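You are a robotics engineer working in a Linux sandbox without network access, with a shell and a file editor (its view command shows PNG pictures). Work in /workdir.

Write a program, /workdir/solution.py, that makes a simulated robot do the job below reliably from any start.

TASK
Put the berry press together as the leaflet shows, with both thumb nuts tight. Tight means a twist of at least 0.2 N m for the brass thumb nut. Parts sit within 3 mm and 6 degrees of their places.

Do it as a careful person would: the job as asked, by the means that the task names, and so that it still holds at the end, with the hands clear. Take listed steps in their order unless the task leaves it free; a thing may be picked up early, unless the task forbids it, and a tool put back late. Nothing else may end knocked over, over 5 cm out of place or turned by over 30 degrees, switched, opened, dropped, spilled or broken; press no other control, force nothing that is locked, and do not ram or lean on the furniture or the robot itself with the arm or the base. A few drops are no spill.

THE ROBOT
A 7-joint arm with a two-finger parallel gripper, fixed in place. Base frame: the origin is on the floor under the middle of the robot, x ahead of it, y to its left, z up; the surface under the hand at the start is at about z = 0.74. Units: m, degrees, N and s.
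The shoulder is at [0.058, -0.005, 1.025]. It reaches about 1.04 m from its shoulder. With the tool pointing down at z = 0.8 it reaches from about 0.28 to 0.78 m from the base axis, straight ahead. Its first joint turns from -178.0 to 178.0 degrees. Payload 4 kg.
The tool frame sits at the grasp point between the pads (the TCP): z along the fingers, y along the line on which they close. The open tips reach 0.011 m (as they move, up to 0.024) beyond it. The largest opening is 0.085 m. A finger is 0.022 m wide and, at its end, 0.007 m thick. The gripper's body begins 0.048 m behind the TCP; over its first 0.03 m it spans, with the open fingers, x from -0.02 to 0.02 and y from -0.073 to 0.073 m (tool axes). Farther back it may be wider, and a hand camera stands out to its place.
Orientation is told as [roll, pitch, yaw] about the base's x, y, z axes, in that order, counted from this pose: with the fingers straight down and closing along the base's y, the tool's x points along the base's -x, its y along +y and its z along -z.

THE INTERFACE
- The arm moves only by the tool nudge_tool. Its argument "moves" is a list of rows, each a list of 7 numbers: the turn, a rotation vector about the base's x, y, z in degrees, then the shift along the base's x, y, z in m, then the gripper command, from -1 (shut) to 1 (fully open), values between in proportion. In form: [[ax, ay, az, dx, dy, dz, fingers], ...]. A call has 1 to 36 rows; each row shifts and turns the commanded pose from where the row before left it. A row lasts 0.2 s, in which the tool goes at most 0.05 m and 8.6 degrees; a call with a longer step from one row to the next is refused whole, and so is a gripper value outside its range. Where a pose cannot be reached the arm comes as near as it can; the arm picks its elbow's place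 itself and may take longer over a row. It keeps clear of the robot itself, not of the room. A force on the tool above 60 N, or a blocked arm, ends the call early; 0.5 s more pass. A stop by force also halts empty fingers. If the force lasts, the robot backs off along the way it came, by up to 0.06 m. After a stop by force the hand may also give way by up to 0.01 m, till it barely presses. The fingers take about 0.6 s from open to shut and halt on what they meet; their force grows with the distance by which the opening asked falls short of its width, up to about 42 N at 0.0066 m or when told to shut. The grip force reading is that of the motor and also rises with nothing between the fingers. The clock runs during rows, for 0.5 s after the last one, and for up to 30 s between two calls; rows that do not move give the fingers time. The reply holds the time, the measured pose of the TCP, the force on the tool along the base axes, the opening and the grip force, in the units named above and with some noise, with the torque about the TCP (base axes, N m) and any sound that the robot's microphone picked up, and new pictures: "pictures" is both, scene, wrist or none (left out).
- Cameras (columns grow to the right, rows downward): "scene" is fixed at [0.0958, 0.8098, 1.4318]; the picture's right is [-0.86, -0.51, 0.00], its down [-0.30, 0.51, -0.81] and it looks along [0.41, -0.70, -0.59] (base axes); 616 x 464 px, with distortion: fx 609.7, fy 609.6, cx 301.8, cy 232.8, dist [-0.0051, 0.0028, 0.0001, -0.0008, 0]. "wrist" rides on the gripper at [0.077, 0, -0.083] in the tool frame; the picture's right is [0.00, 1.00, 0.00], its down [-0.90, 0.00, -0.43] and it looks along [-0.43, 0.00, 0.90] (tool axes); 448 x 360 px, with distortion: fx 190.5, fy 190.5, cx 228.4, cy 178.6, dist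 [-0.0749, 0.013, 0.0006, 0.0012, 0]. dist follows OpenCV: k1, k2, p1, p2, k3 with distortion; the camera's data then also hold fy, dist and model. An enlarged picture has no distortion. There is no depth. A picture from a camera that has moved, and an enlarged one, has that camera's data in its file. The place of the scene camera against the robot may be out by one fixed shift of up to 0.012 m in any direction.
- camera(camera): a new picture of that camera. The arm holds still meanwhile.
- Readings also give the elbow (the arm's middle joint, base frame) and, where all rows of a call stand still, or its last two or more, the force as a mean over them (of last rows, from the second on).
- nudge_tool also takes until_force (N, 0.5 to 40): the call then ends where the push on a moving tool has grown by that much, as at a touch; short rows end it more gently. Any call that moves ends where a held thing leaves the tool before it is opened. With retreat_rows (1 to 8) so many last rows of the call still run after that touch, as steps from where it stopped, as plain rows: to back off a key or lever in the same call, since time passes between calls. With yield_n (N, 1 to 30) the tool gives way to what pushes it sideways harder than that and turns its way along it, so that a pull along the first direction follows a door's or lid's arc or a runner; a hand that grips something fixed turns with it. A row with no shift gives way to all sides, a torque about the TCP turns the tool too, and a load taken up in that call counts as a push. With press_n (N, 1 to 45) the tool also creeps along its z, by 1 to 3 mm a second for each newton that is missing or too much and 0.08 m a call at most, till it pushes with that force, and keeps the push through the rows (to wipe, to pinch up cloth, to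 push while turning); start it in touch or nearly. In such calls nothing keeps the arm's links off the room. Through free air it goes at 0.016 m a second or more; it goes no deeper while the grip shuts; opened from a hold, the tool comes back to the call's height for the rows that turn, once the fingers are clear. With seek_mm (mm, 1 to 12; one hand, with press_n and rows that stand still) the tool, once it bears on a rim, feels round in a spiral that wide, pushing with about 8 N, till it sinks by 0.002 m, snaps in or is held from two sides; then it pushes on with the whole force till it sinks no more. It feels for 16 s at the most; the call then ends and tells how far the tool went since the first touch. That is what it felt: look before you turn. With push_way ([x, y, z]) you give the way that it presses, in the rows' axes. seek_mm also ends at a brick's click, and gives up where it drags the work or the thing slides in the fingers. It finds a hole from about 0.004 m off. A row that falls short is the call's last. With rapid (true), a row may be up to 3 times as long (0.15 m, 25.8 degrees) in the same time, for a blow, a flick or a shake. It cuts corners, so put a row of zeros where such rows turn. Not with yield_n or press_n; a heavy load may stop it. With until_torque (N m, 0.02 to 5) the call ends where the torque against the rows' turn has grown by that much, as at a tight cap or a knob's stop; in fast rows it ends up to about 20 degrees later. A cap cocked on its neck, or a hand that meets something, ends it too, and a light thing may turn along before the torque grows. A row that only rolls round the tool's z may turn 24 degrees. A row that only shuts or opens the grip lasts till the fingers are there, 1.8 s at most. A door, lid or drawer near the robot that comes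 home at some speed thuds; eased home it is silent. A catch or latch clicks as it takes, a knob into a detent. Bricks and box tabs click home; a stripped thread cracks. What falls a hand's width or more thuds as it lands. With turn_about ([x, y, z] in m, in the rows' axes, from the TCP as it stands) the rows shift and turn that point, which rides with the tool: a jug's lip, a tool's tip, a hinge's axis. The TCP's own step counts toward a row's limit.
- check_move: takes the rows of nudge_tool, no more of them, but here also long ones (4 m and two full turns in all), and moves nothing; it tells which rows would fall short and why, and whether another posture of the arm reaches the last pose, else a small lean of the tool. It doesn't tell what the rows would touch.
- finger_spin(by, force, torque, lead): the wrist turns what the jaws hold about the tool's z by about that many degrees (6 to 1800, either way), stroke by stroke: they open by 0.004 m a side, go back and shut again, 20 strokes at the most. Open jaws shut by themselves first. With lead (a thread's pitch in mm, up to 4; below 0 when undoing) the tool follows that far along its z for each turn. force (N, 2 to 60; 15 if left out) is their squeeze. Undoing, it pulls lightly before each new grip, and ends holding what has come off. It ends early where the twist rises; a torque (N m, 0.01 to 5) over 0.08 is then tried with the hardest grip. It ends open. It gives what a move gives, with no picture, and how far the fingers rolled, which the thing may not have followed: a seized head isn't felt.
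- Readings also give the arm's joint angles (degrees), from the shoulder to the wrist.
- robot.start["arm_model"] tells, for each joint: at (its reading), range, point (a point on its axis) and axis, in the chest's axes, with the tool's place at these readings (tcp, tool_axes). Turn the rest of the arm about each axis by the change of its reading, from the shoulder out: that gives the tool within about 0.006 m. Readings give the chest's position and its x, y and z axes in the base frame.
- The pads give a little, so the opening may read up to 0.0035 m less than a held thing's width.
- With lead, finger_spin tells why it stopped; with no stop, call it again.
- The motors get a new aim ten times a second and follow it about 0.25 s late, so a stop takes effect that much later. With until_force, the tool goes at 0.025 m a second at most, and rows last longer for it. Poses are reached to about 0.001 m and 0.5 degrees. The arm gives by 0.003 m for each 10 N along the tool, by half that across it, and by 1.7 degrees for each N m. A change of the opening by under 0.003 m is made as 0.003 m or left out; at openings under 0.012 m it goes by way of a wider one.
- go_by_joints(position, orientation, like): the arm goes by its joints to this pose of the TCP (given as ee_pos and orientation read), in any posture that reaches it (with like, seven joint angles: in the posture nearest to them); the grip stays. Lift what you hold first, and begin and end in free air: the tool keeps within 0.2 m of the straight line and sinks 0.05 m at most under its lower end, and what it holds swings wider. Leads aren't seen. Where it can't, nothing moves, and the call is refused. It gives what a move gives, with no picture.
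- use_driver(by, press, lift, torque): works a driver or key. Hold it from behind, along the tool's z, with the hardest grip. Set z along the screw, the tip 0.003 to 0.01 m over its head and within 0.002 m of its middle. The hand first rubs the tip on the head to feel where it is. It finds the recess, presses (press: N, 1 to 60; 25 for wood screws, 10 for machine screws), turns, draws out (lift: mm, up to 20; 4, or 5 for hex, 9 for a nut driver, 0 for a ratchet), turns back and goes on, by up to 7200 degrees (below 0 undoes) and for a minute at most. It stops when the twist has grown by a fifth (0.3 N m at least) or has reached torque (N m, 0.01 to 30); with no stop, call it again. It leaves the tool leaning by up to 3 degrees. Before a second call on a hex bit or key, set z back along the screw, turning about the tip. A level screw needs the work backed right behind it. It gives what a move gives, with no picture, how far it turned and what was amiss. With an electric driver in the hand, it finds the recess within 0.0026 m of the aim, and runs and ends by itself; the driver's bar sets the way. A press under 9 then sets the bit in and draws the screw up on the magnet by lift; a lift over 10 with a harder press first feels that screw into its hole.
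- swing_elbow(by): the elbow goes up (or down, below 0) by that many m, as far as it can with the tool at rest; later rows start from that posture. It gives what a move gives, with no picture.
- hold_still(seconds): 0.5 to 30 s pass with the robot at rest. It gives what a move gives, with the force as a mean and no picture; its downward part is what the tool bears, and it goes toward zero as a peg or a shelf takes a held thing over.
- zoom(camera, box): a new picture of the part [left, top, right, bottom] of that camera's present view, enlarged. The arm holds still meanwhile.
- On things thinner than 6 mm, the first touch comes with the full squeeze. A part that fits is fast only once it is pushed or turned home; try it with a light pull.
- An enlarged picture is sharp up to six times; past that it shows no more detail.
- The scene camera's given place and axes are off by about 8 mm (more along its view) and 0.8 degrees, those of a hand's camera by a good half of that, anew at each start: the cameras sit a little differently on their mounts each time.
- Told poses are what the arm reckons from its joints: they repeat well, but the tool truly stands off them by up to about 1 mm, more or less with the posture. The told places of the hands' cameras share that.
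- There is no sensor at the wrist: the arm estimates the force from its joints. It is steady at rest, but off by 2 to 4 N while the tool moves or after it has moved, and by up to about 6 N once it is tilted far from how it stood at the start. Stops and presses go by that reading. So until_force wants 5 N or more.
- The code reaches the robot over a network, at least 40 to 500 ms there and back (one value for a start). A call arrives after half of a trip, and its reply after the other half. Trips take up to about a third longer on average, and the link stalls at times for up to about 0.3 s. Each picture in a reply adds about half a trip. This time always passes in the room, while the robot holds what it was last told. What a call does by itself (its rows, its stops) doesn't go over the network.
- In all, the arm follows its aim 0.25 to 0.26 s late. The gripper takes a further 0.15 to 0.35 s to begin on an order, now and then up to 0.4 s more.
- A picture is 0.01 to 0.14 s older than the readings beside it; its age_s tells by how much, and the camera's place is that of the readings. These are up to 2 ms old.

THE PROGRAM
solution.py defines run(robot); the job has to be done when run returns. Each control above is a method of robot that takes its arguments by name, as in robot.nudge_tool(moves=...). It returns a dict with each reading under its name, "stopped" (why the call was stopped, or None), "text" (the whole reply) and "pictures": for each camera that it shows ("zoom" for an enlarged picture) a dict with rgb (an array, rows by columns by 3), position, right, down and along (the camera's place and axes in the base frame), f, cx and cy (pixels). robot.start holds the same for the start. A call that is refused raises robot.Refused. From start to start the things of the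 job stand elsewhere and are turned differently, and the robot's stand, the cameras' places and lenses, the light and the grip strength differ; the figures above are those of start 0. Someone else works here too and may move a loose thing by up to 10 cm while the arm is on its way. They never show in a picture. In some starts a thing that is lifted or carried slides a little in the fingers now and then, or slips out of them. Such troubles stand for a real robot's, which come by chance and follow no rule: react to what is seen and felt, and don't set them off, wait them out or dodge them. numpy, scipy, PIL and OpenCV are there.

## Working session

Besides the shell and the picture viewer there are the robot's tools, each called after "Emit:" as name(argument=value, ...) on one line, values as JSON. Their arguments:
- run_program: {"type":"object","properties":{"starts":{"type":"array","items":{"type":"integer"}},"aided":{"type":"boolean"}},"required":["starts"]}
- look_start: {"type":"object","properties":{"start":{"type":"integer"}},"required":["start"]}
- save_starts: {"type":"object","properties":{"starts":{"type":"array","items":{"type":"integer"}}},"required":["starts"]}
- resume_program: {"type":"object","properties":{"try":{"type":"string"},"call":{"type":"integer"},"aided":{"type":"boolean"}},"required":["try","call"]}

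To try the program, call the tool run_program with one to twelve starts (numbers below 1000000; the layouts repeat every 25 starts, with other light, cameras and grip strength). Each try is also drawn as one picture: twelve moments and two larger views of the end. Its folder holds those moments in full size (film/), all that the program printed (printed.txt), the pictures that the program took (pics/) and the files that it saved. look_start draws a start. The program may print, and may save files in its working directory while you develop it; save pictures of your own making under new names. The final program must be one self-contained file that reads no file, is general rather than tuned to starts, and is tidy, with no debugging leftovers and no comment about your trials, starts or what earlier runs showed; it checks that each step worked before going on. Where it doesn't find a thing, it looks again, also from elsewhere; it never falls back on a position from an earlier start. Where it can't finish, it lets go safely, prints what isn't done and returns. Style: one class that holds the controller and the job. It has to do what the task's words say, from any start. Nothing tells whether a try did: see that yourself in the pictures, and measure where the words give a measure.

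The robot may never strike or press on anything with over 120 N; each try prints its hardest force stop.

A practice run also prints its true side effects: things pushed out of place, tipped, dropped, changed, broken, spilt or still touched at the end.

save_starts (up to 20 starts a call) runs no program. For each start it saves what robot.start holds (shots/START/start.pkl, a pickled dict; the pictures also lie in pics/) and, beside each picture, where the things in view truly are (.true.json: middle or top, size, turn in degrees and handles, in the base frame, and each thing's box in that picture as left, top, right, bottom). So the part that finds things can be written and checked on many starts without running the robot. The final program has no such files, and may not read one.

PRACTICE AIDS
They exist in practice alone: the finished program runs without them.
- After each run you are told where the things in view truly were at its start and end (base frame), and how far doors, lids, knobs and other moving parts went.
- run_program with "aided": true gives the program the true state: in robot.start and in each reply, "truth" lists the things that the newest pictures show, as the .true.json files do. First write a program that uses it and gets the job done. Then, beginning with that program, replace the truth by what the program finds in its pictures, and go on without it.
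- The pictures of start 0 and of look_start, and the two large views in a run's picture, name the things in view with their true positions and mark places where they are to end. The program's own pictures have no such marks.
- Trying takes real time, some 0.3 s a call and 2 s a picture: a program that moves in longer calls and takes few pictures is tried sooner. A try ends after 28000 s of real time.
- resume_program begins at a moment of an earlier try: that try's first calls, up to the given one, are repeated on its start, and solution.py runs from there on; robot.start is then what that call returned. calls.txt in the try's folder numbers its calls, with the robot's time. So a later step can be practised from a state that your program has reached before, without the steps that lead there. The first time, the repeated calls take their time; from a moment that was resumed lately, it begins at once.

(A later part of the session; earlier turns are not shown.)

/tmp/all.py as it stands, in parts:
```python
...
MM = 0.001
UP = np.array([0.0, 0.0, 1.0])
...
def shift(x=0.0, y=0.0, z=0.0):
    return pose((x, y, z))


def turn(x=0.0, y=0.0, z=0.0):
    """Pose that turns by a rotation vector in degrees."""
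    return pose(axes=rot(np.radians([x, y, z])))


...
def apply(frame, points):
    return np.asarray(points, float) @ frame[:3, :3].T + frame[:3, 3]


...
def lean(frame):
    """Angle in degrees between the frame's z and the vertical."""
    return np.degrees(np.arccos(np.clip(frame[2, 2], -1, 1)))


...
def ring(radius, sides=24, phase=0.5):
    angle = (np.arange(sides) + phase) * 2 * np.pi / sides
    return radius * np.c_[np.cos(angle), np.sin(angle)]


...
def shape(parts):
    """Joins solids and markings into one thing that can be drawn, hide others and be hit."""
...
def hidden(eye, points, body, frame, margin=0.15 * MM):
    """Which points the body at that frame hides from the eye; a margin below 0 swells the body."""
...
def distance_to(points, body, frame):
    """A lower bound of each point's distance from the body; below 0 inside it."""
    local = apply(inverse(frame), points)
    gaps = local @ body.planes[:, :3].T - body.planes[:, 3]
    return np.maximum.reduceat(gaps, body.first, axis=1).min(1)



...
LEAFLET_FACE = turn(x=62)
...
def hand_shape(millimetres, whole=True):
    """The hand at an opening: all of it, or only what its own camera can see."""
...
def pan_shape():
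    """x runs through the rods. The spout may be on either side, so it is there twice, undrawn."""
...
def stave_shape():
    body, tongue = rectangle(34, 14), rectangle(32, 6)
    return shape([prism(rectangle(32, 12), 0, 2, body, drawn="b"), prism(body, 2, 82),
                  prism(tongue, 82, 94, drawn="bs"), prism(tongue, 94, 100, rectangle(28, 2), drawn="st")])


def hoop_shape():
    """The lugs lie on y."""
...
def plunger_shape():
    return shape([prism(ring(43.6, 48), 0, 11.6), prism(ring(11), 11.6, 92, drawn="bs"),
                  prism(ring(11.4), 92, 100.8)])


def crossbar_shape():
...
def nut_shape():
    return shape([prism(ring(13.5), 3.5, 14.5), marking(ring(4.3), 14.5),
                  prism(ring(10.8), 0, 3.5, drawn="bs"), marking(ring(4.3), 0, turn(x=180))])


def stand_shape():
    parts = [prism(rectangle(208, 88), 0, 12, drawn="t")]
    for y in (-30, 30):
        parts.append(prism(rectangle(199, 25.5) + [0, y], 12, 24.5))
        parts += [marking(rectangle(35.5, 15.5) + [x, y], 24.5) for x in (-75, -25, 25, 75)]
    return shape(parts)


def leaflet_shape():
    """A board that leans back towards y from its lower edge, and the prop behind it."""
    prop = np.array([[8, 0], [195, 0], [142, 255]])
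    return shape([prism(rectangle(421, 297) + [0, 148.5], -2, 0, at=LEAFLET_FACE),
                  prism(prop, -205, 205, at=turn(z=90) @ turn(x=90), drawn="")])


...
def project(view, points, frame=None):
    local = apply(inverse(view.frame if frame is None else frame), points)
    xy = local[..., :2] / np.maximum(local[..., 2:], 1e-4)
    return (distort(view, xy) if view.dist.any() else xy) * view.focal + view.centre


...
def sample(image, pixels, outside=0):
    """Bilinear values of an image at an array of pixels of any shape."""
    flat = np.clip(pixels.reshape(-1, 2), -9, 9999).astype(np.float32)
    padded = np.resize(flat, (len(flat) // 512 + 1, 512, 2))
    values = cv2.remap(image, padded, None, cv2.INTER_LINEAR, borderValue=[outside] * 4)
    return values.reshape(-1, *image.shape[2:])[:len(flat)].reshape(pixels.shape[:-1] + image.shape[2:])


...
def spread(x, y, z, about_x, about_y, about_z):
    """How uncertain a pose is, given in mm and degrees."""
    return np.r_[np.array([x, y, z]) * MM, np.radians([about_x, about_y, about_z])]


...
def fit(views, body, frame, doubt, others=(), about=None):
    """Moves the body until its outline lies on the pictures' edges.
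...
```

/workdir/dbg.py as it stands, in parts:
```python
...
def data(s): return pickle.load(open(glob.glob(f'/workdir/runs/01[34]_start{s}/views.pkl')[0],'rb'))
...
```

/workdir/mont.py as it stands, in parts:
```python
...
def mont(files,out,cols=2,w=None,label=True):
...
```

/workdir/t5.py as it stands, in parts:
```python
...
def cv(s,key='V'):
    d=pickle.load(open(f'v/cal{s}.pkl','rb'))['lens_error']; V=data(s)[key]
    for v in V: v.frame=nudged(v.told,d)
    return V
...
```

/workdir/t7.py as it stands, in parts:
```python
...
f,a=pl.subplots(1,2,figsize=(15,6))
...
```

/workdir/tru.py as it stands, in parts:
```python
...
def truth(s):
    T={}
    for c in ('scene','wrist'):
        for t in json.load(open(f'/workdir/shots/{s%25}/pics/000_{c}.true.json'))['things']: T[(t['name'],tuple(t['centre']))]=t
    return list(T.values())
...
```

```bash
cd /workdir && cat src/d_search.py src/e_arm.py e9.py dbg.py tru.py t5.py t6.py mont.py
```

```text
# ---------------------------------------------------------------- finding things on the table

def unobstructed(view):
    """Mask of the pixels that the hand does not cover."""
    mask = np.ones(view.rgb.shape[:2], np.uint8)
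    ahead = view.frame[:3, 3] + 0.01 * view.frame[:3, 2]
    for solid in hand_shape(view.opening, False).solids:
        corners = apply(view.tool, solid.corners)
        part = np.linspace(0, 1, 8)[:, None, None, None]
        points = (corners[:, None] * part + corners * (1 - part)).reshape(-1, 3)
        pixels = project(view, points[(points - ahead) @ view.frame[:3, 2] > 0])
        if len(pixels):
            cv2.fillConvexPoly(mask, cv2.convexHull(pixels.astype(np.int32)), 0)
    return cv2.erode(mask, np.ones((7, 7), np.uint8)) > 0


def relative_colour(view, clear):
    """Each pixel's lightness, redness and yellowness less those of the table top there."""
    red, green, blue = np.moveaxis(np.log(cv2.GaussianBlur(view.rgb.astype(np.float32), (0, 0), 0.6) + 8), 2, 0)
    colour = np.stack([(red + green) / 2, red - green, green - blue], -1)
    rows, columns = np.mgrid[-1:1:clear.shape[0] * 1j, -1:1:clear.shape[1] * 1j].astype(np.float32)
    terms = np.stack([rows ** i * columns ** j for i in range(4) for j in range(4 - i)], -1)
    few = clear & (np.add.outer(np.arange(clear.shape[0]) % 4, np.arange(clear.shape[1]) % 4) == 0)
    values, basis = colour[few], terms[few]
    typical = np.median(values[values[:, 0] > np.median(values[:, 0])], 0)
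    off = values - typical
    for slack in (0.4, 0.25, 0.15, 0.12):
        weight = np.exp(-0.5 * ((off / [slack, 0.04, 0.06]) ** 2).sum(1))
        weighted = basis.T * weight / weight.sum()
        model = np.linalg.solve(weighted @ basis + 2e-3 * np.eye(10), weighted @ (values - typical))
        off = values - typical - basis @ model
    return (colour - typical - terms @ model).astype(np.float32)

class Unfinished(Exception):
    """The job cannot go on."""


class BerryPress:
    """Drives the arm and puts the press together."""

    def __init__(self, robot):
        self.robot = robot
        model = robot.start["arm_model"]
        points = np.array(model["point"])
        self.shoulder = np.array(robot.start["chest position"]) + [*points[0, :2], points[1, 2]]
        self.links = np.linalg.norm(np.diff([points[1], points[3], points[5], model["tcp"]], axis=0), axis=1)
        self.note(robot.start)
        self.aim = self.tool
        self.opening = FULL_OPENING
        self.lens_error = np.zeros(6)
        self.table = TABLE_HEIGHT

    # ------------------------------------------------------------ the arm

    def note(self, reply):
        self.reply = reply
        self.tool = pose(reply["ee_pos"], Rotation.from_euler(
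            "xyz", reply["orientation"], degrees=True).as_matrix() @ TOOL_DOWN)
        self.joints = np.array(reply["joint angles"])
        self.width = reply["grip_width"]
        return reply

    def wrist(self, tool):
        """The wrist's centre as seen from the shoulder."""
        return tool[:3, 3] - self.links[2] * tool[:3, 2] - self.shoulder

    def overreach(self, tool):
        return np.linalg.norm(self.wrist(tool)) - (self.links[0] + self.links[1] - REACH_RESERVE)

    def posture(self, tool):
        """The joint angles for a tool pose with the elbow up."""
        wrist, (upper, fore, _) = self.wrist(tool), self.links
        span = np.linalg.norm(wrist)
        bend = np.arccos(np.clip((span ** 2 - upper ** 2 - fore ** 2) / (2 * upper * fore), -1, 1))
        slope = np.arccos(wrist[2] / span) - np.arctan2(fore * np.sin(bend), upper + fore * np.cos(bend))
        swing = np.arctan2(wrist[1], wrist[0])
        hand = (rot([0, 0, swing]) @ rot([0, slope + bend, 0])).T @ tool[:3, :3]
        return np.degrees([swing, slope, 0, bend, -np.arctan2(hand[1, 2], hand[0, 2]),
                           np.arccos(np.clip(hand[2, 2], -1, 1)), np.arctan2(hand[2, 1], hand[2, 0])])

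    def reachable(self, tool):
        if self.overreach(tool) > 1e-6:
            return False
        joints = self.posture(tool)
        return joints[3] < 138 and abs(joints[4]) < 100 and 12 < joints[5] < 112 and abs(joints[6]) < 162

    def drawn_in(self, tool):
        """The pose, brought towards the robot as far as it lies out of reach."""
        wrist = self.wrist(tool)
        limit = self.links[0] + self.links[1] - REACH_RESERVE
        excess = np.hypot(*wrist[:2]) - np.sqrt(max(limit ** 2 - wrist[2] ** 2, 0))
        return shift(*(-max(excess, 0) * unit(wrist[:2]))) @ tool

    def move(self, *goals, speed=0.2, still=0, **options):
        """Straight lines through the goals. Returns why the move was stopped, or None."""
        fingers = 2 * self.opening / FULL_OPENING - 1
        rows = []
        for goal in goals:
            distance, angle = apart(self.aim, goal)
            count = int(max(1, np.ceil(distance / (0.2 * speed)), np.ceil(angle / 8.4)))
            step = np.r_[np.degrees(rotvec(goal[:3, :3] @ self.aim[:3, :3].T)), goal[:3, 3] - self.aim[:3, 3]]
            rows += [[*(step / count).tolist(), fingers]] * count
            self.aim = goal
        rows += [[0.0] * 6 + [fingers]] * still
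        for first in range(0, len(rows), 36):
            stopped = self.note(self.robot.nudge_tool(moves=rows[first:first + 36], **options))["stopped"]
            if stopped:
                self.aim = self.tool
                return stopped
        return None

    def jump(self, goal):
        """Goes by the joints, ending with the elbow up."""
        angles = Rotation.from_matrix(goal[:3, :3] @ TOOL_DOWN).as_euler("xyz", degrees=True)
        self.note(self.robot.go_by_joints(position=goal[:3, 3].tolist(), orientation=angles.tolist(),
                                          like=self.posture(goal).tolist()))
        self.aim = self.tool if self.reply["stopped"] else goal

    def grip(self, opening):
        self.opening = float(np.clip(opening, 0, FULL_OPENING))
        self.move(still=1)

    # ------------------------------------------------------------ the camera

    def corrected(self, view):
        view.frame = nudged(view.told, self.lens_error)
        return view

    def look(self, points=None):
        """A picture of the wrist camera, enlarged to the points if there are any."""
        if points is None:
            picture = self.robot.camera(camera="wrist")["pictures"]["wrist"]
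        else:
            whole = make_view(self.robot.start["pictures"]["wrist"])
            size = np.array(whole.rgb.shape[1::-1])
            pixels = np.clip(project(whole, points, nudged(self.tool @ LENS, self.lens_error)), 0, size)
            half = size / 2 * np.clip(((np.ptp(pixels, axis=0) + 12) / size).max(), 1 / 6, 1)
            middle = np.clip((pixels.min(0) + pixels.max(0)) / 2, half, size - half)
            box = np.round(np.r_[middle - half, middle + half]).astype(int).tolist()
            picture = self.robot.zoom(camera="wrist", box=box)["pictures"]["zoom"]
        view = make_view(picture)
        view.tool, view.opening = self.tool, round(self.width / MM)
        return self.corrected(view)

    def facing(self, azimuth, twist=0.0, outward=0.0, leftward=0.0):
        """Tool axes at an azimuth: with no twist the camera is on the far side of the hand."""
        return (turn(z=azimuth) @ turn(leftward, -outward) @ turn(z=180 + twist))[:3, :3] @ TOOL_DOWN

    def overview(self, azimuths):
        """Pictures from an outer and an inner arc high over the table."""
        views = []
        for radius, height, outward, order in ((0.75, 0.40, 8, 1), (0.47, 0.36, 30, -1)):
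            for azimuth in azimuths[::order]:
                axes = self.facing(azimuth, outward=outward)
                eye = apply(turn(z=azimuth), [radius - self.shoulder[0], 0, self.table + height])
                goal = pose(eye + [*self.shoulder[:2], 0] - axes @ LENS[:3, 3], axes)
                if not views:
                    self.jump(goal)
                self.move(goal, speed=0.24, still=1)
                views.append(self.look())
        return views

    def close_views(self, centre):
        """Pictures of the pan with the hand turned and tilted in different ways."""
        azimuth = heading(centre - self.shoulder)
        views = []
        for twist, outward, leftward, offset in (
                (-140, 0, 0, (20, 50, 210)), (-60, 5, 25, (90, -40, 230)), (0, 25, 0, (-10, 0, 230)),
                (60, 5, -25, (90, 50, 230)), (140, 0, 0, (50, -50, 210))):
            axes = self.facing(azimuth, twist, outward, leftward)
            self.move(self.drawn_in(pose(centre + 0.038 * UP - axes @ offset * MM, axes)), still=1)
            views.append(self.look(apply(shift(*centre), np.c_[ring(0.075, 8), np.full(8, 0.038)])))
        return views
def run(robot):
    import pickle
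    j=BerryPress(robot)
    sc=make_view(robot.start['pictures']['scene']); az=heading(unproject(sc,sc.centre,0.74)-j.shoulder)
    V=j.overview(az+np.arange(-42,43,21.))
    T={}
    T=[t for t in robot.start['truth'] if t['name']=='press pan'][0]
    c=apply(shift(*T['centre'][:2],0.74)@turn(z=T['yaw']),[0,0.0105,0])
    j.move(pose([*(0.8*c[:2]),1.05],j.facing(heading(c-j.shoulder),-100)))
    C=j.close_views(c)
    pickle.dump(dict(V=V,C=C,az=az),open('views.pkl','wb'))
import pickle,sys,glob,time
open('/tmp/all.py','w').write(''.join(open(f).read()+'\n' for f in sorted(glob.glob('/workdir/src/*.py')))); exec(compile(open('/tmp/all.py').read(),'/tmp/all.py','exec'))
from mont import mont
def draw(view,items,k=2,crop=False,colour=(255,255,0),im=None):
    im=cv2.resize(view.rgb[...,::-1],None,fx=k,fy=k,interpolation=cv2.INTER_CUBIC).copy() if im is None else im; allp=[]
    for i,(b,f) in enumerate(items):
        l=outline(view,b,f,[o for j,o in enumerate(items) if j!=i],spacing=5/k)
        for p in l.pixels: cv2.circle(im,tuple(int(round(v*16)) for v in (p+.5)*k-.5),10,colour,-1,cv2.LINE_AA,4)
        allp+=list(l.pixels)
    if crop and allp:
        a=np.maximum(np.min(allp,0)*k-20,0).astype(int);b=(np.max(allp,0)*k+20).astype(int); im=im[a[1]:b[1],a[0]:b[0]]
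    return im
def shapefit(views,build,par,frame,free=None,reaches=(12,6,3,2,2),posefree=(0,1,5),vs=0.0003):
    names=[k for k in par if free is None or k in free]; n=len(names); m=len(posefree)
    x=np.r_[[par[k] for k in names],np.zeros(m+3*len(views))]; x0=x.copy()
    def un(x):
        b=build(Record(**{**par,**dict(zip(names,x))})); s=np.zeros(6); s[list(posefree)]=x[n:n+m]*np.array([MM]*3+[0.01]*3)[list(posefree)]
        return b,[shift(*(t*MM))@nudged(frame,s) for t in x[n+m:].reshape(-1,3)],nudged(frame,s)
    for reach in reaches:
        b,F,_=un(x); lines=[find_edges(outline(v,b,f,spacing=3),reach) for v,f in zip(views,F)]
        def moved(x):
            b,F,_=un(x); return [((project(l.view,apply(f,b.edges[l.edge,0]+l.part[:,None]*(b.edges[l.edge,1]-b.edges[l.edge,0])))-l.pixels)*l.normals).sum(1) for l,f in zip(lines,F)]
        m0=np.concatenate(moved(x)); J=np.array([(np.concatenate(moved(x+0.01*e))-m0)/0.01 for e in np.eye(len(x))]).T
        Lall=Record(found=np.concatenate([l.found for l in lines]),trust=np.concatenate([l.trust for l in lines])); dx=np.zeros(len(x))
        pr=np.r_[np.full(n,1/3.),np.full(m,1/10.),np.full(3*len(views),MM/vs)]**2
        for w in np.geomspace(reach/2,max(reach/5,0.5),8):
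            wt,t=match(Lall,J@dx,w); wt=wt/w**2/4; Hs=J.T@(J*wt[:,None])+np.diag(pr); dx=np.linalg.solve(Hs,J.T@(wt*t)-pr*(x-x0))
        x=x+dx
    sd=np.sqrt(np.diag(np.linalg.inv(Hs)))
    print({k:f'{v:.2f}±{s:.2f}' for k,v,s in zip(names,x,sd)}); b,F,f=un(x); print(' pose',f[:3,3].round(4),round(heading(f[:,0]),2))
    return b,F
from tru import truth
def data(s): return pickle.load(open(glob.glob(f'/workdir/runs/01[34]_start{s}/views.pkl')[0],'rb'))
STARTS=[0,1,2,3,5,6,8,9,10,14,16,17,18]
def tpose(t):
    f=shift(*t['centre'][:2],0.74)@turn(z=t['yaw'])
    return f@shift(y=0.0105) if t['name']=='press pan' else f
def tget(s,name): return [t for t in truth(s) if name in t['name']]
import json,numpy as np
def truth(s):
    T={}
    for c in ('scene','wrist'):
        for t in json.load(open(f'/workdir/shots/{s%25}/pics/000_{c}.true.json'))['things']: T[(t['name'],tuple(t['centre']))]=t
    return list(T.values())
if __name__=='__main__':
  for s in range(20):
    T=truth(s)
    p=[t for t in T if t['name']=='press pan'][0]; a=np.radians(p['yaw']); x=np.array([np.cos(a),np.sin(a)]); y=np.array([-x[1],x[0]])
    c=np.array(p['centre'][:2])+0.0105*y
    r=[np.hypot(*(c+k*0.092*x-[0.06,0]))+0.06 for k in (1,-1)]
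    l=[(t['centre'][:2],t['yaw']) for t in T if t['name']=='press leaflet']
    print(s,c.round(3),p['yaw'],'rods',np.round(r,3),'leaflet',l,len(T))
from t3 import *
def cv(s,key='V'):
    d=pickle.load(open(f'v/cal{s}.pkl','rb'))['lens_error']; V=data(s)[key]
    for v in V: v.frame=nudged(v.told,d)
    return V
LEAF={0:(0.893,0.022,-95),1:(0.673,-0.704,-128),2:(0.918,-0.004,-86),3:(0.939,-0.03,-90),5:(0.927,-0.008,-97),6:(0.908,-0.061,-96),8:(0.939,0.098,-91),9:(0.928,0.036,-93),10:(0.957,-0.01,-87),14:(0.935,0.091,-95),16:None,17:(0.943,-0.16,-87),18:(0.734,-0.579,-132)}
if __name__=='__main__':
  def plunger(p): return shape([prism(ring(p.r,48),0,p.h),prism(ring(p.s),p.h,p.c),prism(ring(p.cr),p.c,p.top,drawn='bst')])
  for s in (3,5,16):
    shapefit(cv(s),plunger,dict(r=43.5,h=10,s=11,c=92,cr=11.5,top=101),tpose(tget(s,'plunger')[0]),reaches=(3,2,2),posefree=(0,1))
  for s in (3,6):
    c=pickle.load(open(f'v/cal{s}.pkl','rb'))
    V=cv(s,'C'); b,F=shapefit(V,pan,{**par,'r':81.5,'ri':78.7},c['frame'],free=('r','ri','h','o','s','hole','pw','po'),reaches=(2,2,2))
  ims=[draw(V[1],[(b,F[1])])]
  for s in (0,2):
    V=cv(s); x,y,a=LEAF[s]; f=shift(x,y,0.74)@turn(z=a)
    B=f@shift(y=-0.0965)@turn(x=63)
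    def board(p): return shape([prism(rectangle(p.w,p.h)+[0,p.h/2],-2,0,at=turn(x=p.a))])
    b,F=shapefit(V,board,dict(w=420,h=297,a=63),f@shift(y=-0.0965),free=('w','a'),reaches=(8,5,3,2))
    ims.append(draw(V[2],[(b,F[2])]))
    for k in (2,7):
        g=np.stack(np.meshgrid(np.arange(-230,230.),np.arange(320,-20,-1.)),-1)*MM
        ims.append(sample(V[k].rgb,project(V[k],apply(F[k]@turn(x=63),np.concatenate([g,g[...,:1]*0],-1))))[...,::-1])
  mont(ims,'v/a.png',4,480)
from t5 import *
SH=dict(pan=pan_shape(),stave=stave_shape(),hoop=hoop_shape(),plunger=plunger_shape(),crossbar=crossbar_shape(),nut=nut_shape(),stand=stand_shape())
if __name__=='__main__':
  ims=[]
  for s,k in ((5,3),(14,7),(10,2),(3,1)):
    v=cv(s)[k]; m=unobstructed(v); c=relative_colour(v,m)
    ims+=[v.rgb[...,::-1]]+[cv2.applyColorMap((np.clip(x,0,1)*255*m).astype(np.uint8),cv2.COLORMAP_TURBO) for x in (-c[...,0]+0.2,c[...,1]*2+0.2,c[...,2]+0.2)]
  mont(ims,'v/a.png',4,448)
import sys, cv2, numpy as np
def mont(files,out,cols=2,w=None,label=True):
    ims=[cv2.imread(f) if isinstance(f,str) else f for f in files]
    if w: ims=[cv2.resize(i,(w,int(i.shape[0]*w/i.shape[1])),interpolation=cv2.INTER_AREA if w<i.shape[1] else cv2.INTER_CUBIC) for i in ims]
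    H=max(i.shape[0] for i in ims);W=max(i.shape[1] for i in ims)
    rows=(len(ims)+cols-1)//cols
    M=np.zeros((rows*H,cols*W,3),np.uint8)
    for k,i in enumerate(ims):
        r,c=divmod(k,cols);M[r*H:r*H+i.shape[0],c*W:c*W+i.shape[1]]=i
        if label and isinstance(files[k],str): cv2.putText(M,files[k].split('/')[-1][:-4],(c*W+3,r*H+14),0,0.45,(255,0,255),1)
    cv2.imwrite(out,M)
if __name__=='__main__':
    mont(sys.argv[4:],sys.argv[1],int(sys.argv[2]),int(sys.argv[3]) or None)
```

View /workdir/start0/pics/000_scene.png

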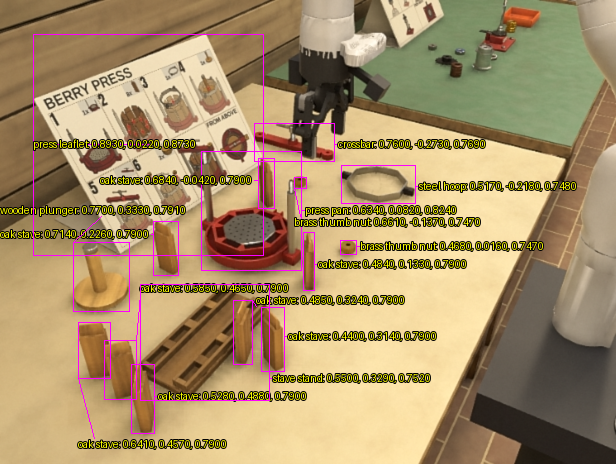

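```bash
cd /workdir && cat t3.py t7.py && python -c "
from t6 import *
ims=[]
for s,ks in ((14,(1,2,3,7)),(10,(1,2,3,7)),(5,(1,2,3,7))):
    V=cv(s)
    ims+=[V[k].rgb[...,::-1] for k in ks]
mont(ims,'v/a.png',4,448)
for t in truth(14): print(t)
"
```

```text
from dbg import *
H=[[0,0]]+[p for k in (1,2,3) for p in ring(12*k,6*k,0)]
def pan(p):
    P=[prism(ring(p.r,48),0,p.h),marking(ring(p.ri,48),p.h),prism(octagon(p.o),p.h,38,drawn='st'),marking(octagon(p.s),38)]
    P+=[marking(ring(p.hole,10)+c,38) for c in H]
    for k in range(8): P.append(marking(np.array([[47,p.pw],[p.po,p.pw],[p.po,-p.pw],[47,-p.pw]]),38,turn(z=45*k),False))
    for s in (0,180):
        a=turn(z=s)@shift(0.092)
        P+=[prism(rectangle(p.bl,p.bw),0,p.bh,at=a),prism(ring(p.rr),p.bh,p.rh,at=a),prism(ring(p.sr),p.rh,p.sh,at=a,drawn='s'),prism(ring(p.sr),p.sh,p.top,ring(p.tr),at=a,drawn='st')]
    return shape(P)
par=dict(r=80,ri=77,h=25.5,o=65.2,s=44.7,hole=1.7,pw=17.3,po=61.3,bl=26,bw=28,bh=19,rr=7,rh=146,sr=4,sh=166,top=169,tr=2.6)
if __name__=='__main__':
  b=pan(Record(**par))
  for s in STARTS:
    D=data(s); t0=time.time(); f0=tpose(tget(s,'pan')[0])
    for TABLE_DOUBT in (1,1e-5):
        calibrate.__globals__['TABLE_DOUBT']=TABLE_DOUBT
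        c=calibrate(D['C']+D['V'],b,f0)
        print(s,c.count,(c.lens_error[:3]*1000).round(1),np.degrees(c.lens_error[3:]).round(2),((c.frame-f0)[:3,3]*1000).round(1),round(wrap(heading(c.frame[:,0])-heading(f0[:,0])),1),'wob',(c.wobble.std(0)*1000).round(2),round(time.time()-t0,1))
    pickle.dump(vars(c),open(f'v/cal{s}.pkl','wb'))
from t6 import *
P=dict(stave=[[x,0,z] for x in(-8,8) for z in (20,40,60)],plunger=[[*p,11] for p in ring(32,8)],crossbar=[[x,0,13] for x in(-70,-60,60,70)],nut=[[*p,14] for p in ring(9,6)],stand=[[x,y,15] for x in (-80,-40,0,40,80) for y in (-35,0,35)],pan=[[*p,30] for p in ring(68,12)],hoop=[[*p,8] for p in ring(58,8,0)])
R={k:[] for k in list(P)+['lying','lug','near']}
for s in STARTS:
    V=cv(s); T=truth(s)
    for v in V:
        m=unobstructed(v); c=relative_colour(v,m); m=m.astype(np.float32)
        def add(k,pts):
            px=project(v,pts); ok=sample(m,px)>0.99; R[k]+=list(sample(c,px)[ok])
        for t in T:
            k=[k for k in P if t['name'].endswith(k)]
            if not k: continue
            k=k[0]
            if t['tilt']>5: add('lying',np.array([t['centre']])+[0,0,0.005]); continue
            add(k,apply(tpose(t),np.array(P[k])*MM))
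            if k=='hoop': add('lug',apply(tpose(t),np.array([[0,72,12],[0,-72,12]])*MM)); add('near',apply(tpose(t),np.c_[ring(40,8),np.zeros(8)]*MM))
np.set_printoptions(linewidth=200,suppress=True)
for k,x in R.items(): print(k,len(x),*[np.percentile(np.array(x)[:,i],[3,15,50,85,97]).round(2) for i in range(3)])
import matplotlib; matplotlib.use('Agg'); import matplotlib.pyplot as pl
f,a=pl.subplots(1,2,figsize=(15,6))
for k in ('stave','stand','plunger','nut','lying','pan'):
    x=np.array(R[k])[::max(1,len(R[k])//500)]; a[0].plot(x[:,1],x[:,2],'.',ms=3,label=k); a[1].plot(x[:,0],x[:,2],'.',ms=3)
a[0].legend(); a[0].grid(); a[1].grid(); f.savefig('v/a.png',dpi=90)
{'name': 'press pan', 'centre': [0.621, 0.084, 0.824], 'size': [0.21, 0.181, 0.169], 'yaw': -5.0, 'tilt': 0, 'foot_top_z': [0.74, 0.909], 'box': [326, 149, 463, 293]}
{'name': 'oak stave', 'centre': [0.52, 0.27, 0.802], 'size': [0.034, 0.014, 0.1], 'yaw': 81.0, 'tilt': 0, 'foot_top_z': [0.752, 0.852], 'box': [458, 150, 463, 158]}
{'name': 'oak stave', 'centre': [0.63, 0.396, 0.79], 'size': [0.034, 0.014, 0.1], 'yaw': -156.0, 'tilt': 0, 'foot_top_z': [0.74, 0.84]}
{'name': 'oak stave', 'centre': [0.443, 0.366, 0.79], 'size': [0.034, 0.014, 0.1], 'yaw': -115.0, 'tilt': 0, 'foot_top_z': [0.74, 0.84]}
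{'name': 'oak stave', 'centre': [0.566, 0.478, 0.79], 'size': [0.034, 0.014, 0.1], 'yaw': -78.0, 'tilt': 0, 'foot_top_z': [0.74, 0.84]}
{'name': 'oak stave', 'centre': [0.787, 0.192, 0.79], 'size': [0.034, 0.014, 0.1], 'yaw': 69.0, 'tilt': 0, 'foot_top_z': [0.74, 0.84], 'box': [376, 243, 419, 283]}
{'name': 'oak stave', 'centre': [0.464, 0.134, 0.79], 'size': [0.034, 0.014, 0.1], 'yaw': 73.0, 'tilt': 0, 'foot_top_z': [0.74, 0.84], 'box': [404, 117, 463, 140]}
{'name': 'oak stave', 'centre': [0.474, 0.354, 0.79], 'size': [0.034, 0.014, 0.1], 'yaw': 86.0, 'tilt': 0, 'foot_top_z': [0.74, 0.84]}
{'name': 'oak stave', 'centre': [0.714, 0.358, 0.79], 'size': [0.034, 0.014, 0.1], 'yaw': -42.0, 'tilt': 0, 'foot_top_z': [0.74, 0.84], 'box': [453, 219, 463, 228]}
{'name': 'steel hoop', 'centre': [0.368, -0.08, 0.748], 'size': [0.119, 0.164, 0.016], 'yaw': -68.0, 'tilt': 0, 'foot_top_z': [0.74, 0.756], 'box': [275, 2, 359, 113]}
{'name': 'wooden plunger', 'centre': [0.672, 0.264, 0.791], 'size': [0.087, 0.087, 0.102], 'yaw': -70.0, 'tilt': 0, 'foot_top_z': [0.74, 0.842], 'box': [408, 196, 463, 243]}
{'name': 'crossbar', 'centre': [0.694, -0.272, 0.769], 'size': [0.211, 0.027, 0.059], 'yaw': -111.0, 'tilt': 0, 'foot_top_z': [0.74, 0.799], 'box': [162, 204, 250, 244]}
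{'name': 'brass thumb nut', 'centre': [0.578, -0.25, 0.747], 'size': [0.027, 0.027, 0.015], 'yaw': -31.0, 'tilt': 0, 'foot_top_z': [0.74, 0.755], 'box': [208, 172, 223, 186]}
{'name': 'brass thumb nut', 'centre': [0.671, -0.077, 0.747], 'size': [0.027, 0.027, 0.015], 'yaw': -4.0, 'tilt': 0, 'foot_top_z': [0.74, 0.755], 'box': [287, 209, 300, 221]}
```

View /workdir/v/a.png

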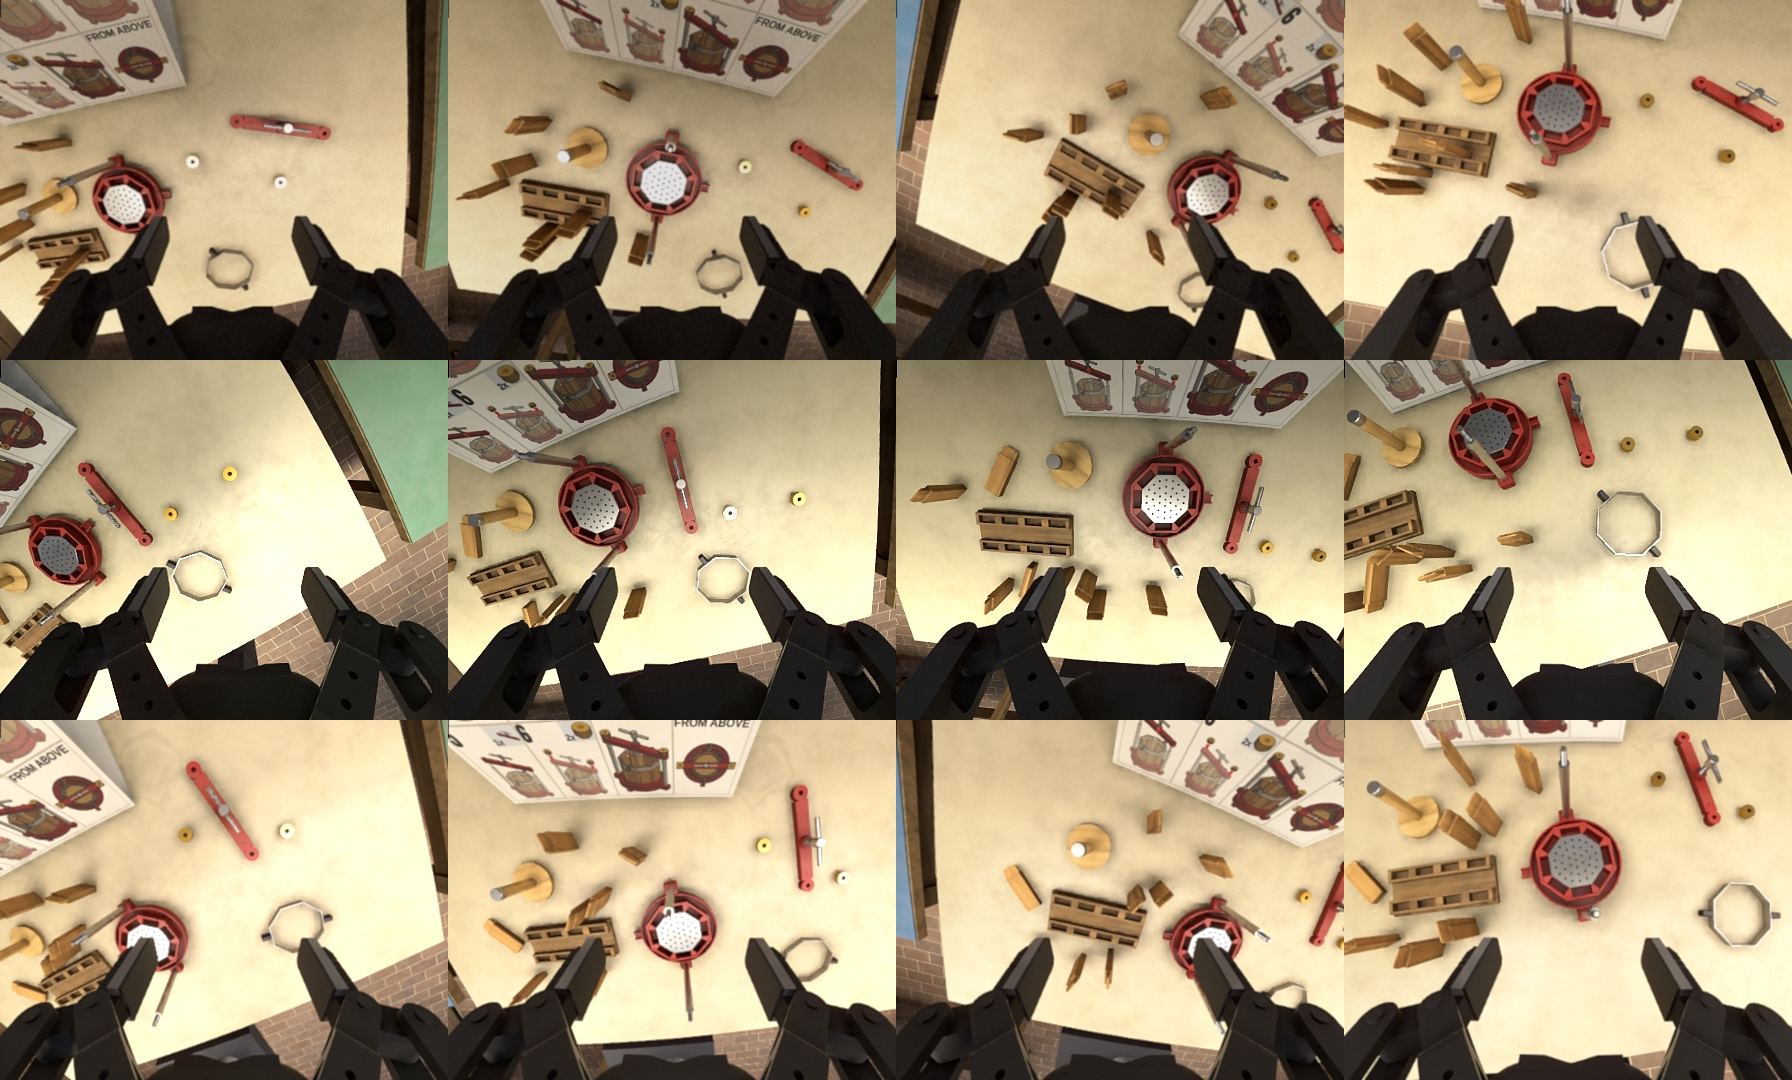

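```bash
cd /workdir && cat > src/d_search.py <<'EOF'
# ---------------------------------------------------------------- finding things on the table

def silhouette(view, body, frame, grow):
    """Mask of the pixels that the body covers, grown by some pixels."""
    mask = np.zeros(view.rgb.shape[:2], np.uint8)
    ahead = view.frame[:3, 3] + 0.01 * view.frame[:3, 2]
    part = np.linspace(0, 1, 8)[:, None, None, None]
    for solid in body.solids:
        corners = apply(frame, solid.corners)
        points = (corners[:, None] * part + corners * (1 - part)).reshape(-1, 3) if len(corners) < 12 else corners
        pixels = project(view, points[(points - ahead) @ view.frame[:3, 2] > 0])
        if len(pixels):
            cv2.fillConvexPoly(mask, cv2.convexHull(np.round(pixels).astype(np.int32)), 1)
    return cv2.dilate(mask, np.ones((2 * grow + 1, 2 * grow + 1), np.uint8)) > 0


def relative_colour(view, clear):
    """Each pixel's lightness, redness and yellowness less those of the table top there."""
    red, green, blue = cv2.split(np.log(cv2.GaussianBlur(view.rgb.astype(np.float32), (0, 0), 0.6) + 8))
    colour = np.stack([(red + green) / 2, red - green, green - blue], -1)
    rows, columns = np.mgrid[-1:1:clear.shape[0] * 1j, -1:1:clear.shape[1] * 1j].astype(np.float32)
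    terms = np.stack([rows ** i * columns ** j for i in range(4) for j in range(4 - i)], -1)
    few = clear & (np.add.outer(np.arange(clear.shape[0]) % 4, np.arange(clear.shape[1]) % 4) == 0)
    values, basis = colour[few], terms[few]
    typical = np.median(values[values[:, 0] >= np.median(values[:, 0])], 0)
    off = values - typical
    for slack in (0.4, 0.25, 0.15, 0.12):
        weight = np.exp(-0.5 * ((off / [slack, 0.04, 0.06]) ** 2).sum(1)) + 1e-12
        weighted = basis.T * weight / weight.sum()
        model = np.linalg.solve(weighted @ basis + 2e-3 * np.eye(10), weighted @ (values - typical))
        off = values - typical - basis @ model
    return cv2.split((colour - typical - terms @ model).astype(np.float32))


def ramp(values, none, full):
    return np.clip((values - none) / (full - none), 0, 1)


def read_colours(view):
    """Adds a map for each material: 1 where it shows, -1 on bare table, 0 where it may be hidden."""
    clear = ~silhouette(view, hand_shape(view.opening, False), view.tool, 3)
    light, red, yellow = relative_colour(view, clear)
    thin = ramp(cv2.morphologyEx(light, cv2.MORPH_BLACKHAT, np.ones((11, 11), np.uint8)), 0.1, 0.25)
    grey = ramp(red, 0.11, 0.06) * ramp(yellow, 0.16, 0.09)
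    bare = grey * ramp(yellow, -0.12, -0.06) * ramp(light, -0.6, -0.35) * (1 - thin)
    brown = ramp(red, 0.04, 0.09) * ramp(red, 0.55, 0.42)
    materials = {"paint": ramp(red, 0.3, 0.45) * ramp(yellow, 0.3, 0.15),
                 "wood": brown * ramp(yellow, 0.07, 0.13),
                 "oak": brown * ramp(yellow, 0.19, 0.27) * ramp(red, 0.1, 0.16),
                 "brass": np.maximum(ramp(yellow, 0.15, 0.3) * ramp(red - yellow / 2, 0.06, 0.0),
                                     ramp(yellow, -0.05, -0.11) * ramp(light, -0.15, -0.05)),
                 "steel": thin * grey, "any": 1 - bare}
    view.maps = {name: ((shown - bare) * clear).astype(np.float32) for name, shown in materials.items()}
    view.maps["seen"] = clear.astype(np.float32)
    return view


def account_for(views, thing):
    """Takes a thing that has been found out of the maps of its materials."""
    for view in views:
        covered = silhouette(view, thing.kind.body, thing.frame, 1)
        for name in thing.kind.materials:
            view.maps[name][covered] = np.minimum(view.maps[name][covered], 0)


def support(views, kind, frame):
    """How well the colours in and around a thing at this frame agree with it, from -1 to 1."""
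    total = 0.0
    for name, weight, points in kind.probes:
        pixels = [project(view, apply(frame, points)) for view in views]
        shown, seen = (sum(sample(view.maps[key], at) for view, at in zip(views, pixels)) for key in (name, "seen"))
        total += weight * (shown / (seen + 0.5)).mean()
    return total


def candidates(views, kind, stances, centre):
    """The frames at which the kind's colours fit best, tried cell by cell all over the table."""
    count, border = 440, 96
    steps = (np.arange(0, count, 8) + 3.5 - count / 2) * CELL
    coarse = np.stack(np.meshgrid(steps, steps, [0.0]), -1)[:, :, 0] + centre

    @functools.lru_cache(maxsize=None)
    def layer(name, level):
        shown, seen = np.zeros((2, count, count), np.float32)
        for view in views:
            pixels = np.clip(project(view, coarse + 2 * level * CELL * UP), -5000, 5000)
            pixels = cv2.resize(pixels.astype(np.float32), (count, count))
            shown += cv2.remap(view.maps[name], pixels, None, cv2.INTER_LINEAR)
            seen += cv2.remap(view.maps["seen"], pixels, None, cv2.INTER_LINEAR)
        return np.pad(shown / (seen + 0.5), border)

    found = []
    for stance in stances:
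        period = kind.period if lean(stance) < 1 or lean(stance) > 179 else 360
        yaws = np.linspace(0, period, int(np.ceil(np.radians(period) * kind.girth(stance) / (1.5 * CELL))), False)
        best, best_yaw = np.zeros((2, count, count), np.float32)
        for yaw in yaws:
            total = np.zeros_like(best)
            for name, weight, points in kind.probes:
                cells = np.round(apply(turn(z=yaw) @ stance, points) / CELL / [1, 1, 2]).astype(int)
                for x, y, level in cells + [border, border, 0]:
                    cv2.scaleAdd(layer(name, max(level, 0))[y:y + count, x:x + count],
                                 weight / len(cells), total, total)
            best_yaw[total > best] = yaw
            best = np.maximum(best, total)
        for row, column in np.argwhere((best == ndimage.maximum_filter(best, 5)) & (best > 0.2)):
            place = centre + CELL * np.array([column - count / 2, row - count / 2, 0])
            found.append((best[row, column], shift(*place) @ turn(z=best_yaw[row, column]) @ stance))
    return sorted(found, key=lambda pair: -pair[0])
EOF
cat > src/b_probes.py <<'EOF'
CELL = 0.003

def lattice(xs, ys, zs):
    return np.array(list(itertools.product(xs, ys, zs))) * MM


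def circle(radius, count, height, phase=0.5):
    return np.c_[ring(radius, count, phase), np.full(count, height)] * MM


def on_leaflet(*spots):
    return apply(LEAFLET_FACE, np.c_[spots, np.zeros(len(spots))] * MM)


def resting(body, *attitudes):
    """Frames that lay the body on z = 0 in these attitudes, with its middle over the origin."""
    return [shift(*-apply(at, body.middle)[:2], -apply(at, body.corners)[:, 2].min()) @ at for at in attitudes]


def make_kind(name, count, body, period, materials, probes, attitudes=()):
    return Record(name=name, count=count, body=body, period=period, materials=materials, probes=probes,
                  stances=[np.eye(4)] + resting(body, *attitudes),
                  girth=lambda stance: np.hypot(*apply(stance, body.corners)[:, :2].T).max())


PAN = make_kind("pan", 1, pan_shape(), 180, ["paint", "brass", "steel", "wood"], [
    ("paint", 0.5, circle(72, 12, 25)), ("paint", 0.2, lattice((-98, 98), (-9, 9), [14])),
    ("paint", -0.3, circle(100, 10, 12))])
LEAFLET = make_kind("leaflet", 1, leaflet_shape(), 360, ["paint", "brass", "steel", "wood", "oak"], [
    ("paint", 0.4, on_leaflet((25, 30), (53, 20), (80, 30), (151, 35), (151, 100), (120, 55), (183, 80))),
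    ("any", 0.3, on_leaflet(*[(x, y) for x in (-200, -100, 0, 100, 200) for y in (8, 60)])),
    ("any", -0.3, np.r_[lattice((-200, -100, 0, 100, 200), [-12], [0]), lattice((-222, 222), (0, 15), [0])])])
STAND = make_kind("stand", 1, stand_shape(), 180, ["wood", "steel", "brass"], [
    ("wood", 0.6, lattice((-95, -50, 0, 50, 95), (-37, 0, 37), [14])),
    ("wood", -0.4, np.r_[lattice((-85, -30, 30, 85), (-54, 54), [12]), lattice((-114, 114), (-30, 0, 30), [12])])])
PLUNGER = make_kind("plunger", 1, plunger_shape(), 1, ["wood", "oak", "steel", "brass"], [
    ("wood", 0.35, circle(35, 10, 8)), ("wood", 0.2, lattice([0], [0], (35, 55, 75))),
    ("wood", -0.3, circle(52, 10, 6)), ("wood", -0.15, circle(22, 6, 70))])
CROSSBAR = make_kind("crossbar", 1, crossbar_shape(), 180, ["paint", "steel", "brass"], [
    ("paint", 0.6, lattice((-98, -78, -58, -25, 25, 58, 78, 98), (-6, 6), [8])),
    ("paint", -0.4, np.r_[lattice((-90, -30, 30, 90), (-22, 22), [6]), lattice((-115, 115), [0], [6])])])
HOOP = make_kind("hoop", 1, hoop_shape(), 180, ["steel", "brass"], [
    ("steel", 0.4, circle(59, 16, 7)), ("any", 0.2, lattice([0], (-76, -68, 68, 76), [8])),
    ("any", -0.2, circle(42, 8, 6)), ("any", -0.2, circle(74, 8, 6))])
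STAVE = make_kind("stave", 8, stave_shape(), 180, ["oak", "brass", "steel"], [
    ("oak", 0.6, lattice((-11, 11), [0], (12, 32, 52, 72, 88))),
    ("oak", -0.4, np.r_[lattice((-24, 24), [0], (25, 75)), lattice((-9, 9), (-14, 14), (25, 75)),
                        lattice([0], [0], (-8, 108))])], [turn(x=90), turn(y=90)])
NUT = make_kind("nut", 2, nut_shape(), 1, ["brass", "oak", "steel"], [
    ("brass", 0.6, circle(9, 6, 10)), ("any", -0.4, circle(21, 8, 6))], [turn(x=90)])
EOF
cat > t8.py <<'EOF'
from t6 import *
np.set_printoptions(linewidth=200,suppress=True,precision=3)
def terr(s,kind,f):
    c=apply(f,kind.body.middle); T=[t for t in truth(s) if t['name'].endswith(kind.name)]
    if not T: return -1
    return min(np.linalg.norm(c-t['centre']) for t in T)*1000
def overlap(a,b):
    pts=apply(a.frame,np.concatenate([p for n,w,p in a.kind.probes if w>0]))
    return distance_to(pts,b.kind.body,b.frame).min()<0
for s in map(int,sys.argv[1:]):
    V=[read_colours(v) for v in cv(s)]; az=data(s)['az']; centre=apply(turn(z=az),[0.55,0,0.74])+[0.058,0,0]
    things=[]; print('start',s)
    for kind in (PAN,LEAFLET,STAND,PLUNGER,CROSSBAR,HOOP,STAVE,NUT):
        t0=time.time(); C=candidates(V,kind,kind.stances+([shift(z=0.012)] if kind is STAVE else []),centre); t1=time.time(); n=0; out=[]
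        for sc,f in C[:60]:
            t=Record(kind=kind,frame=f)
            if any(overlap(t,o) for o in things): continue
            r=fit(V,kind.body,f,spread(3,3,0.5,0.1,0.1,np.degrees(0.003/kind.girth(np.eye(4)))),[(o.kind.body,o.frame) for o in things])
            out.append(f'{sc:.2f}/{support(V,kind,r.frame):.2f}/{r.score:.2f}/{terr(s,kind,r.frame):.0f}'+('L' if lean(f)>1 else ''))
            n+=1
            if n<=kind.count: t.frame=r.frame; things.append(t); account_for(V,t); 
            if n==kind.count: out.append('|')
            if n>=kind.count+2: break
        print(' ',kind.name,f'{t1-t0:.1f}s {time.time()-t1:.1f}s',*out)
EOF
python t8.py 0 14 10 5
```

```text
start 0
  pan 0.1s 0.3s 0.80/0.78/0.57/10 |
  leaflet 1.3s 0.4s 0.46/0.42/0.64/4 | 0.34/0.29/0.45/902 0.28/0.26/0.10/319
  stand 0.2s 0.3s 0.78/0.76/0.57/1 | 0.30/0.25/0.18/925 0.29/0.24/0.20/930
  plunger 0.1s 0.2s 0.64/0.65/0.62/2 | 0.34/0.30/0.12/996 0.33/0.31/0.12/990
  crossbar 0.1s 0.1s 0.83/0.83/0.57/1 |
  hoop 0.2s 0.1s 0.79/0.79/0.58/2 |
  stave 0.6s 0.7s 0.61/0.58/0.56/2 0.59/0.58/0.60/2 0.59/0.47/0.34/4 0.58/0.54/0.55/2 0.55/0.53/0.55/2 0.52/0.49/0.59/2 0.50/0.51/0.59/2 0.49/0.48/0.58/2 | 0.32/0.25/0.19/640L 0.32/0.28/0.21/630L
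  nut 0.3s 0.2s 0.70/0.75/0.64/1 0.62/0.64/0.67/2 | 0.36/-0.18/0.00/630L 0.36/-0.18/0.00/629L
start 14
  pan 0.2s 0.3s 0.80/0.79/0.55/9 |
  leaflet 0.8s 0.2s 0.40/0.33/0.62/-1 | 0.37/0.35/0.41/-1 0.37/0.35/0.46/-1
  stand 0.1s 0.3s 0.80/0.78/0.53/-1 | 0.34/0.26/0.24/-1 0.33/0.26/0.22/-1
  plunger 0.1s 0.2s 0.70/0.71/0.63/1 | 0.31/0.27/0.12/253 0.30/0.30/0.17/251
  crossbar 0.1s 0.1s 0.86/0.84/0.58/0 |
  hoop 0.2s 0.1s 0.75/0.75/0.61/2 |
  stave 0.7s 0.8s 0.59/0.60/0.61/1 0.59/0.58/0.58/0 0.56/0.58/0.58/1 0.56/0.58/0.58/1 0.51/0.46/0.55/1 0.45/0.36/0.55/0 0.42/0.44/0.58/1 0.37/0.37/0.36/12 | 0.35/0.18/0.26/753L 0.33/0.27/0.32/437
  nut 0.2s 0.2s 0.75/0.80/0.60/1 0.69/0.74/0.61/0 | 0.26/0.15/0.02/338L 0.24/-0.06/0.23/376
start 10
  pan 0.2s 0.4s 0.78/0.77/0.61/11 | 0.21/0.11/0.18/227
  leaflet 0.8s 0.3s 0.58/0.49/0.47/-1 | 0.37/0.31/0.19/-1 0.33/0.25/0.15/-1
  stand 0.1s 0.3s 0.83/0.79/0.63/-1 | 0.38/0.36/0.13/-1 0.32/0.10/0.29/-1
  plunger 0.1s 0.2s 0.67/0.68/0.66/3 | 0.32/0.32/0.11/885 0.32/0.33/0.10/122
  crossbar 0.1s 0.1s 0.82/0.83/0.62/1 |
  hoop 0.1s 0.4s 0.78/0.77/0.63/2 | 0.25/0.24/0.11/183 0.24/0.23/0.12/195
  stave 0.7s 0.8s 0.57/0.56/0.64/1 0.55/0.55/0.62/1 0.54/0.46/0.49/2 0.53/0.49/0.67/2 0.53/0.50/0.67/2 0.48/0.44/0.49/1L 0.48/0.40/0.64/2 0.46/0.44/0.66/2L | 0.28/0.15/0.30/589L 0.27/0.11/0.31/588L
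  nut 0.3s 0.2s 0.75/0.82/0.65/2 0.72/0.75/0.65/1 | 0.36/-0.18/0.00/785L 0.36/-0.18/0.00/784L
start 5
  pan 0.2s 0.3s 0.83/0.82/0.58/9 |
  leaflet 0.9s 0.2s 0.40/0.36/0.39/-1 | 0.40/0.33/0.61/-1 0.40/0.35/0.34/-1
  stand 0.1s 0.3s 0.84/0.85/0.55/-1 | 0.32/0.31/0.12/-1 0.26/0.24/0.13/-1
  plunger 0.1s 0.2s 0.67/0.65/0.64/1 | 0.34/0.28/0.12/158 0.30/0.26/0.07/158
  crossbar 0.1s 0.1s 0.81/0.82/0.58/1 |
  hoop 0.2s 0.1s 0.60/0.58/0.58/1 |
  stave 0.7s 0.7s 0.58/0.56/0.60/1 0.58/0.58/0.58/1 0.56/0.54/0.58/1 0.55/0.56/0.58/1 0.55/0.55/0.55/1 0.52/0.50/0.59/1 0.50/0.48/0.52/2L 0.46/0.43/0.60/1 | 0.34/0.26/0.26/704L 0.33/0.23/0.20/787L
  nut 0.2s 0.3s 0.75/0.78/0.63/1 0.64/0.65/0.64/0 | 0.37/0.39/0.28/494L 0.34/0.34/0.22/118L
```

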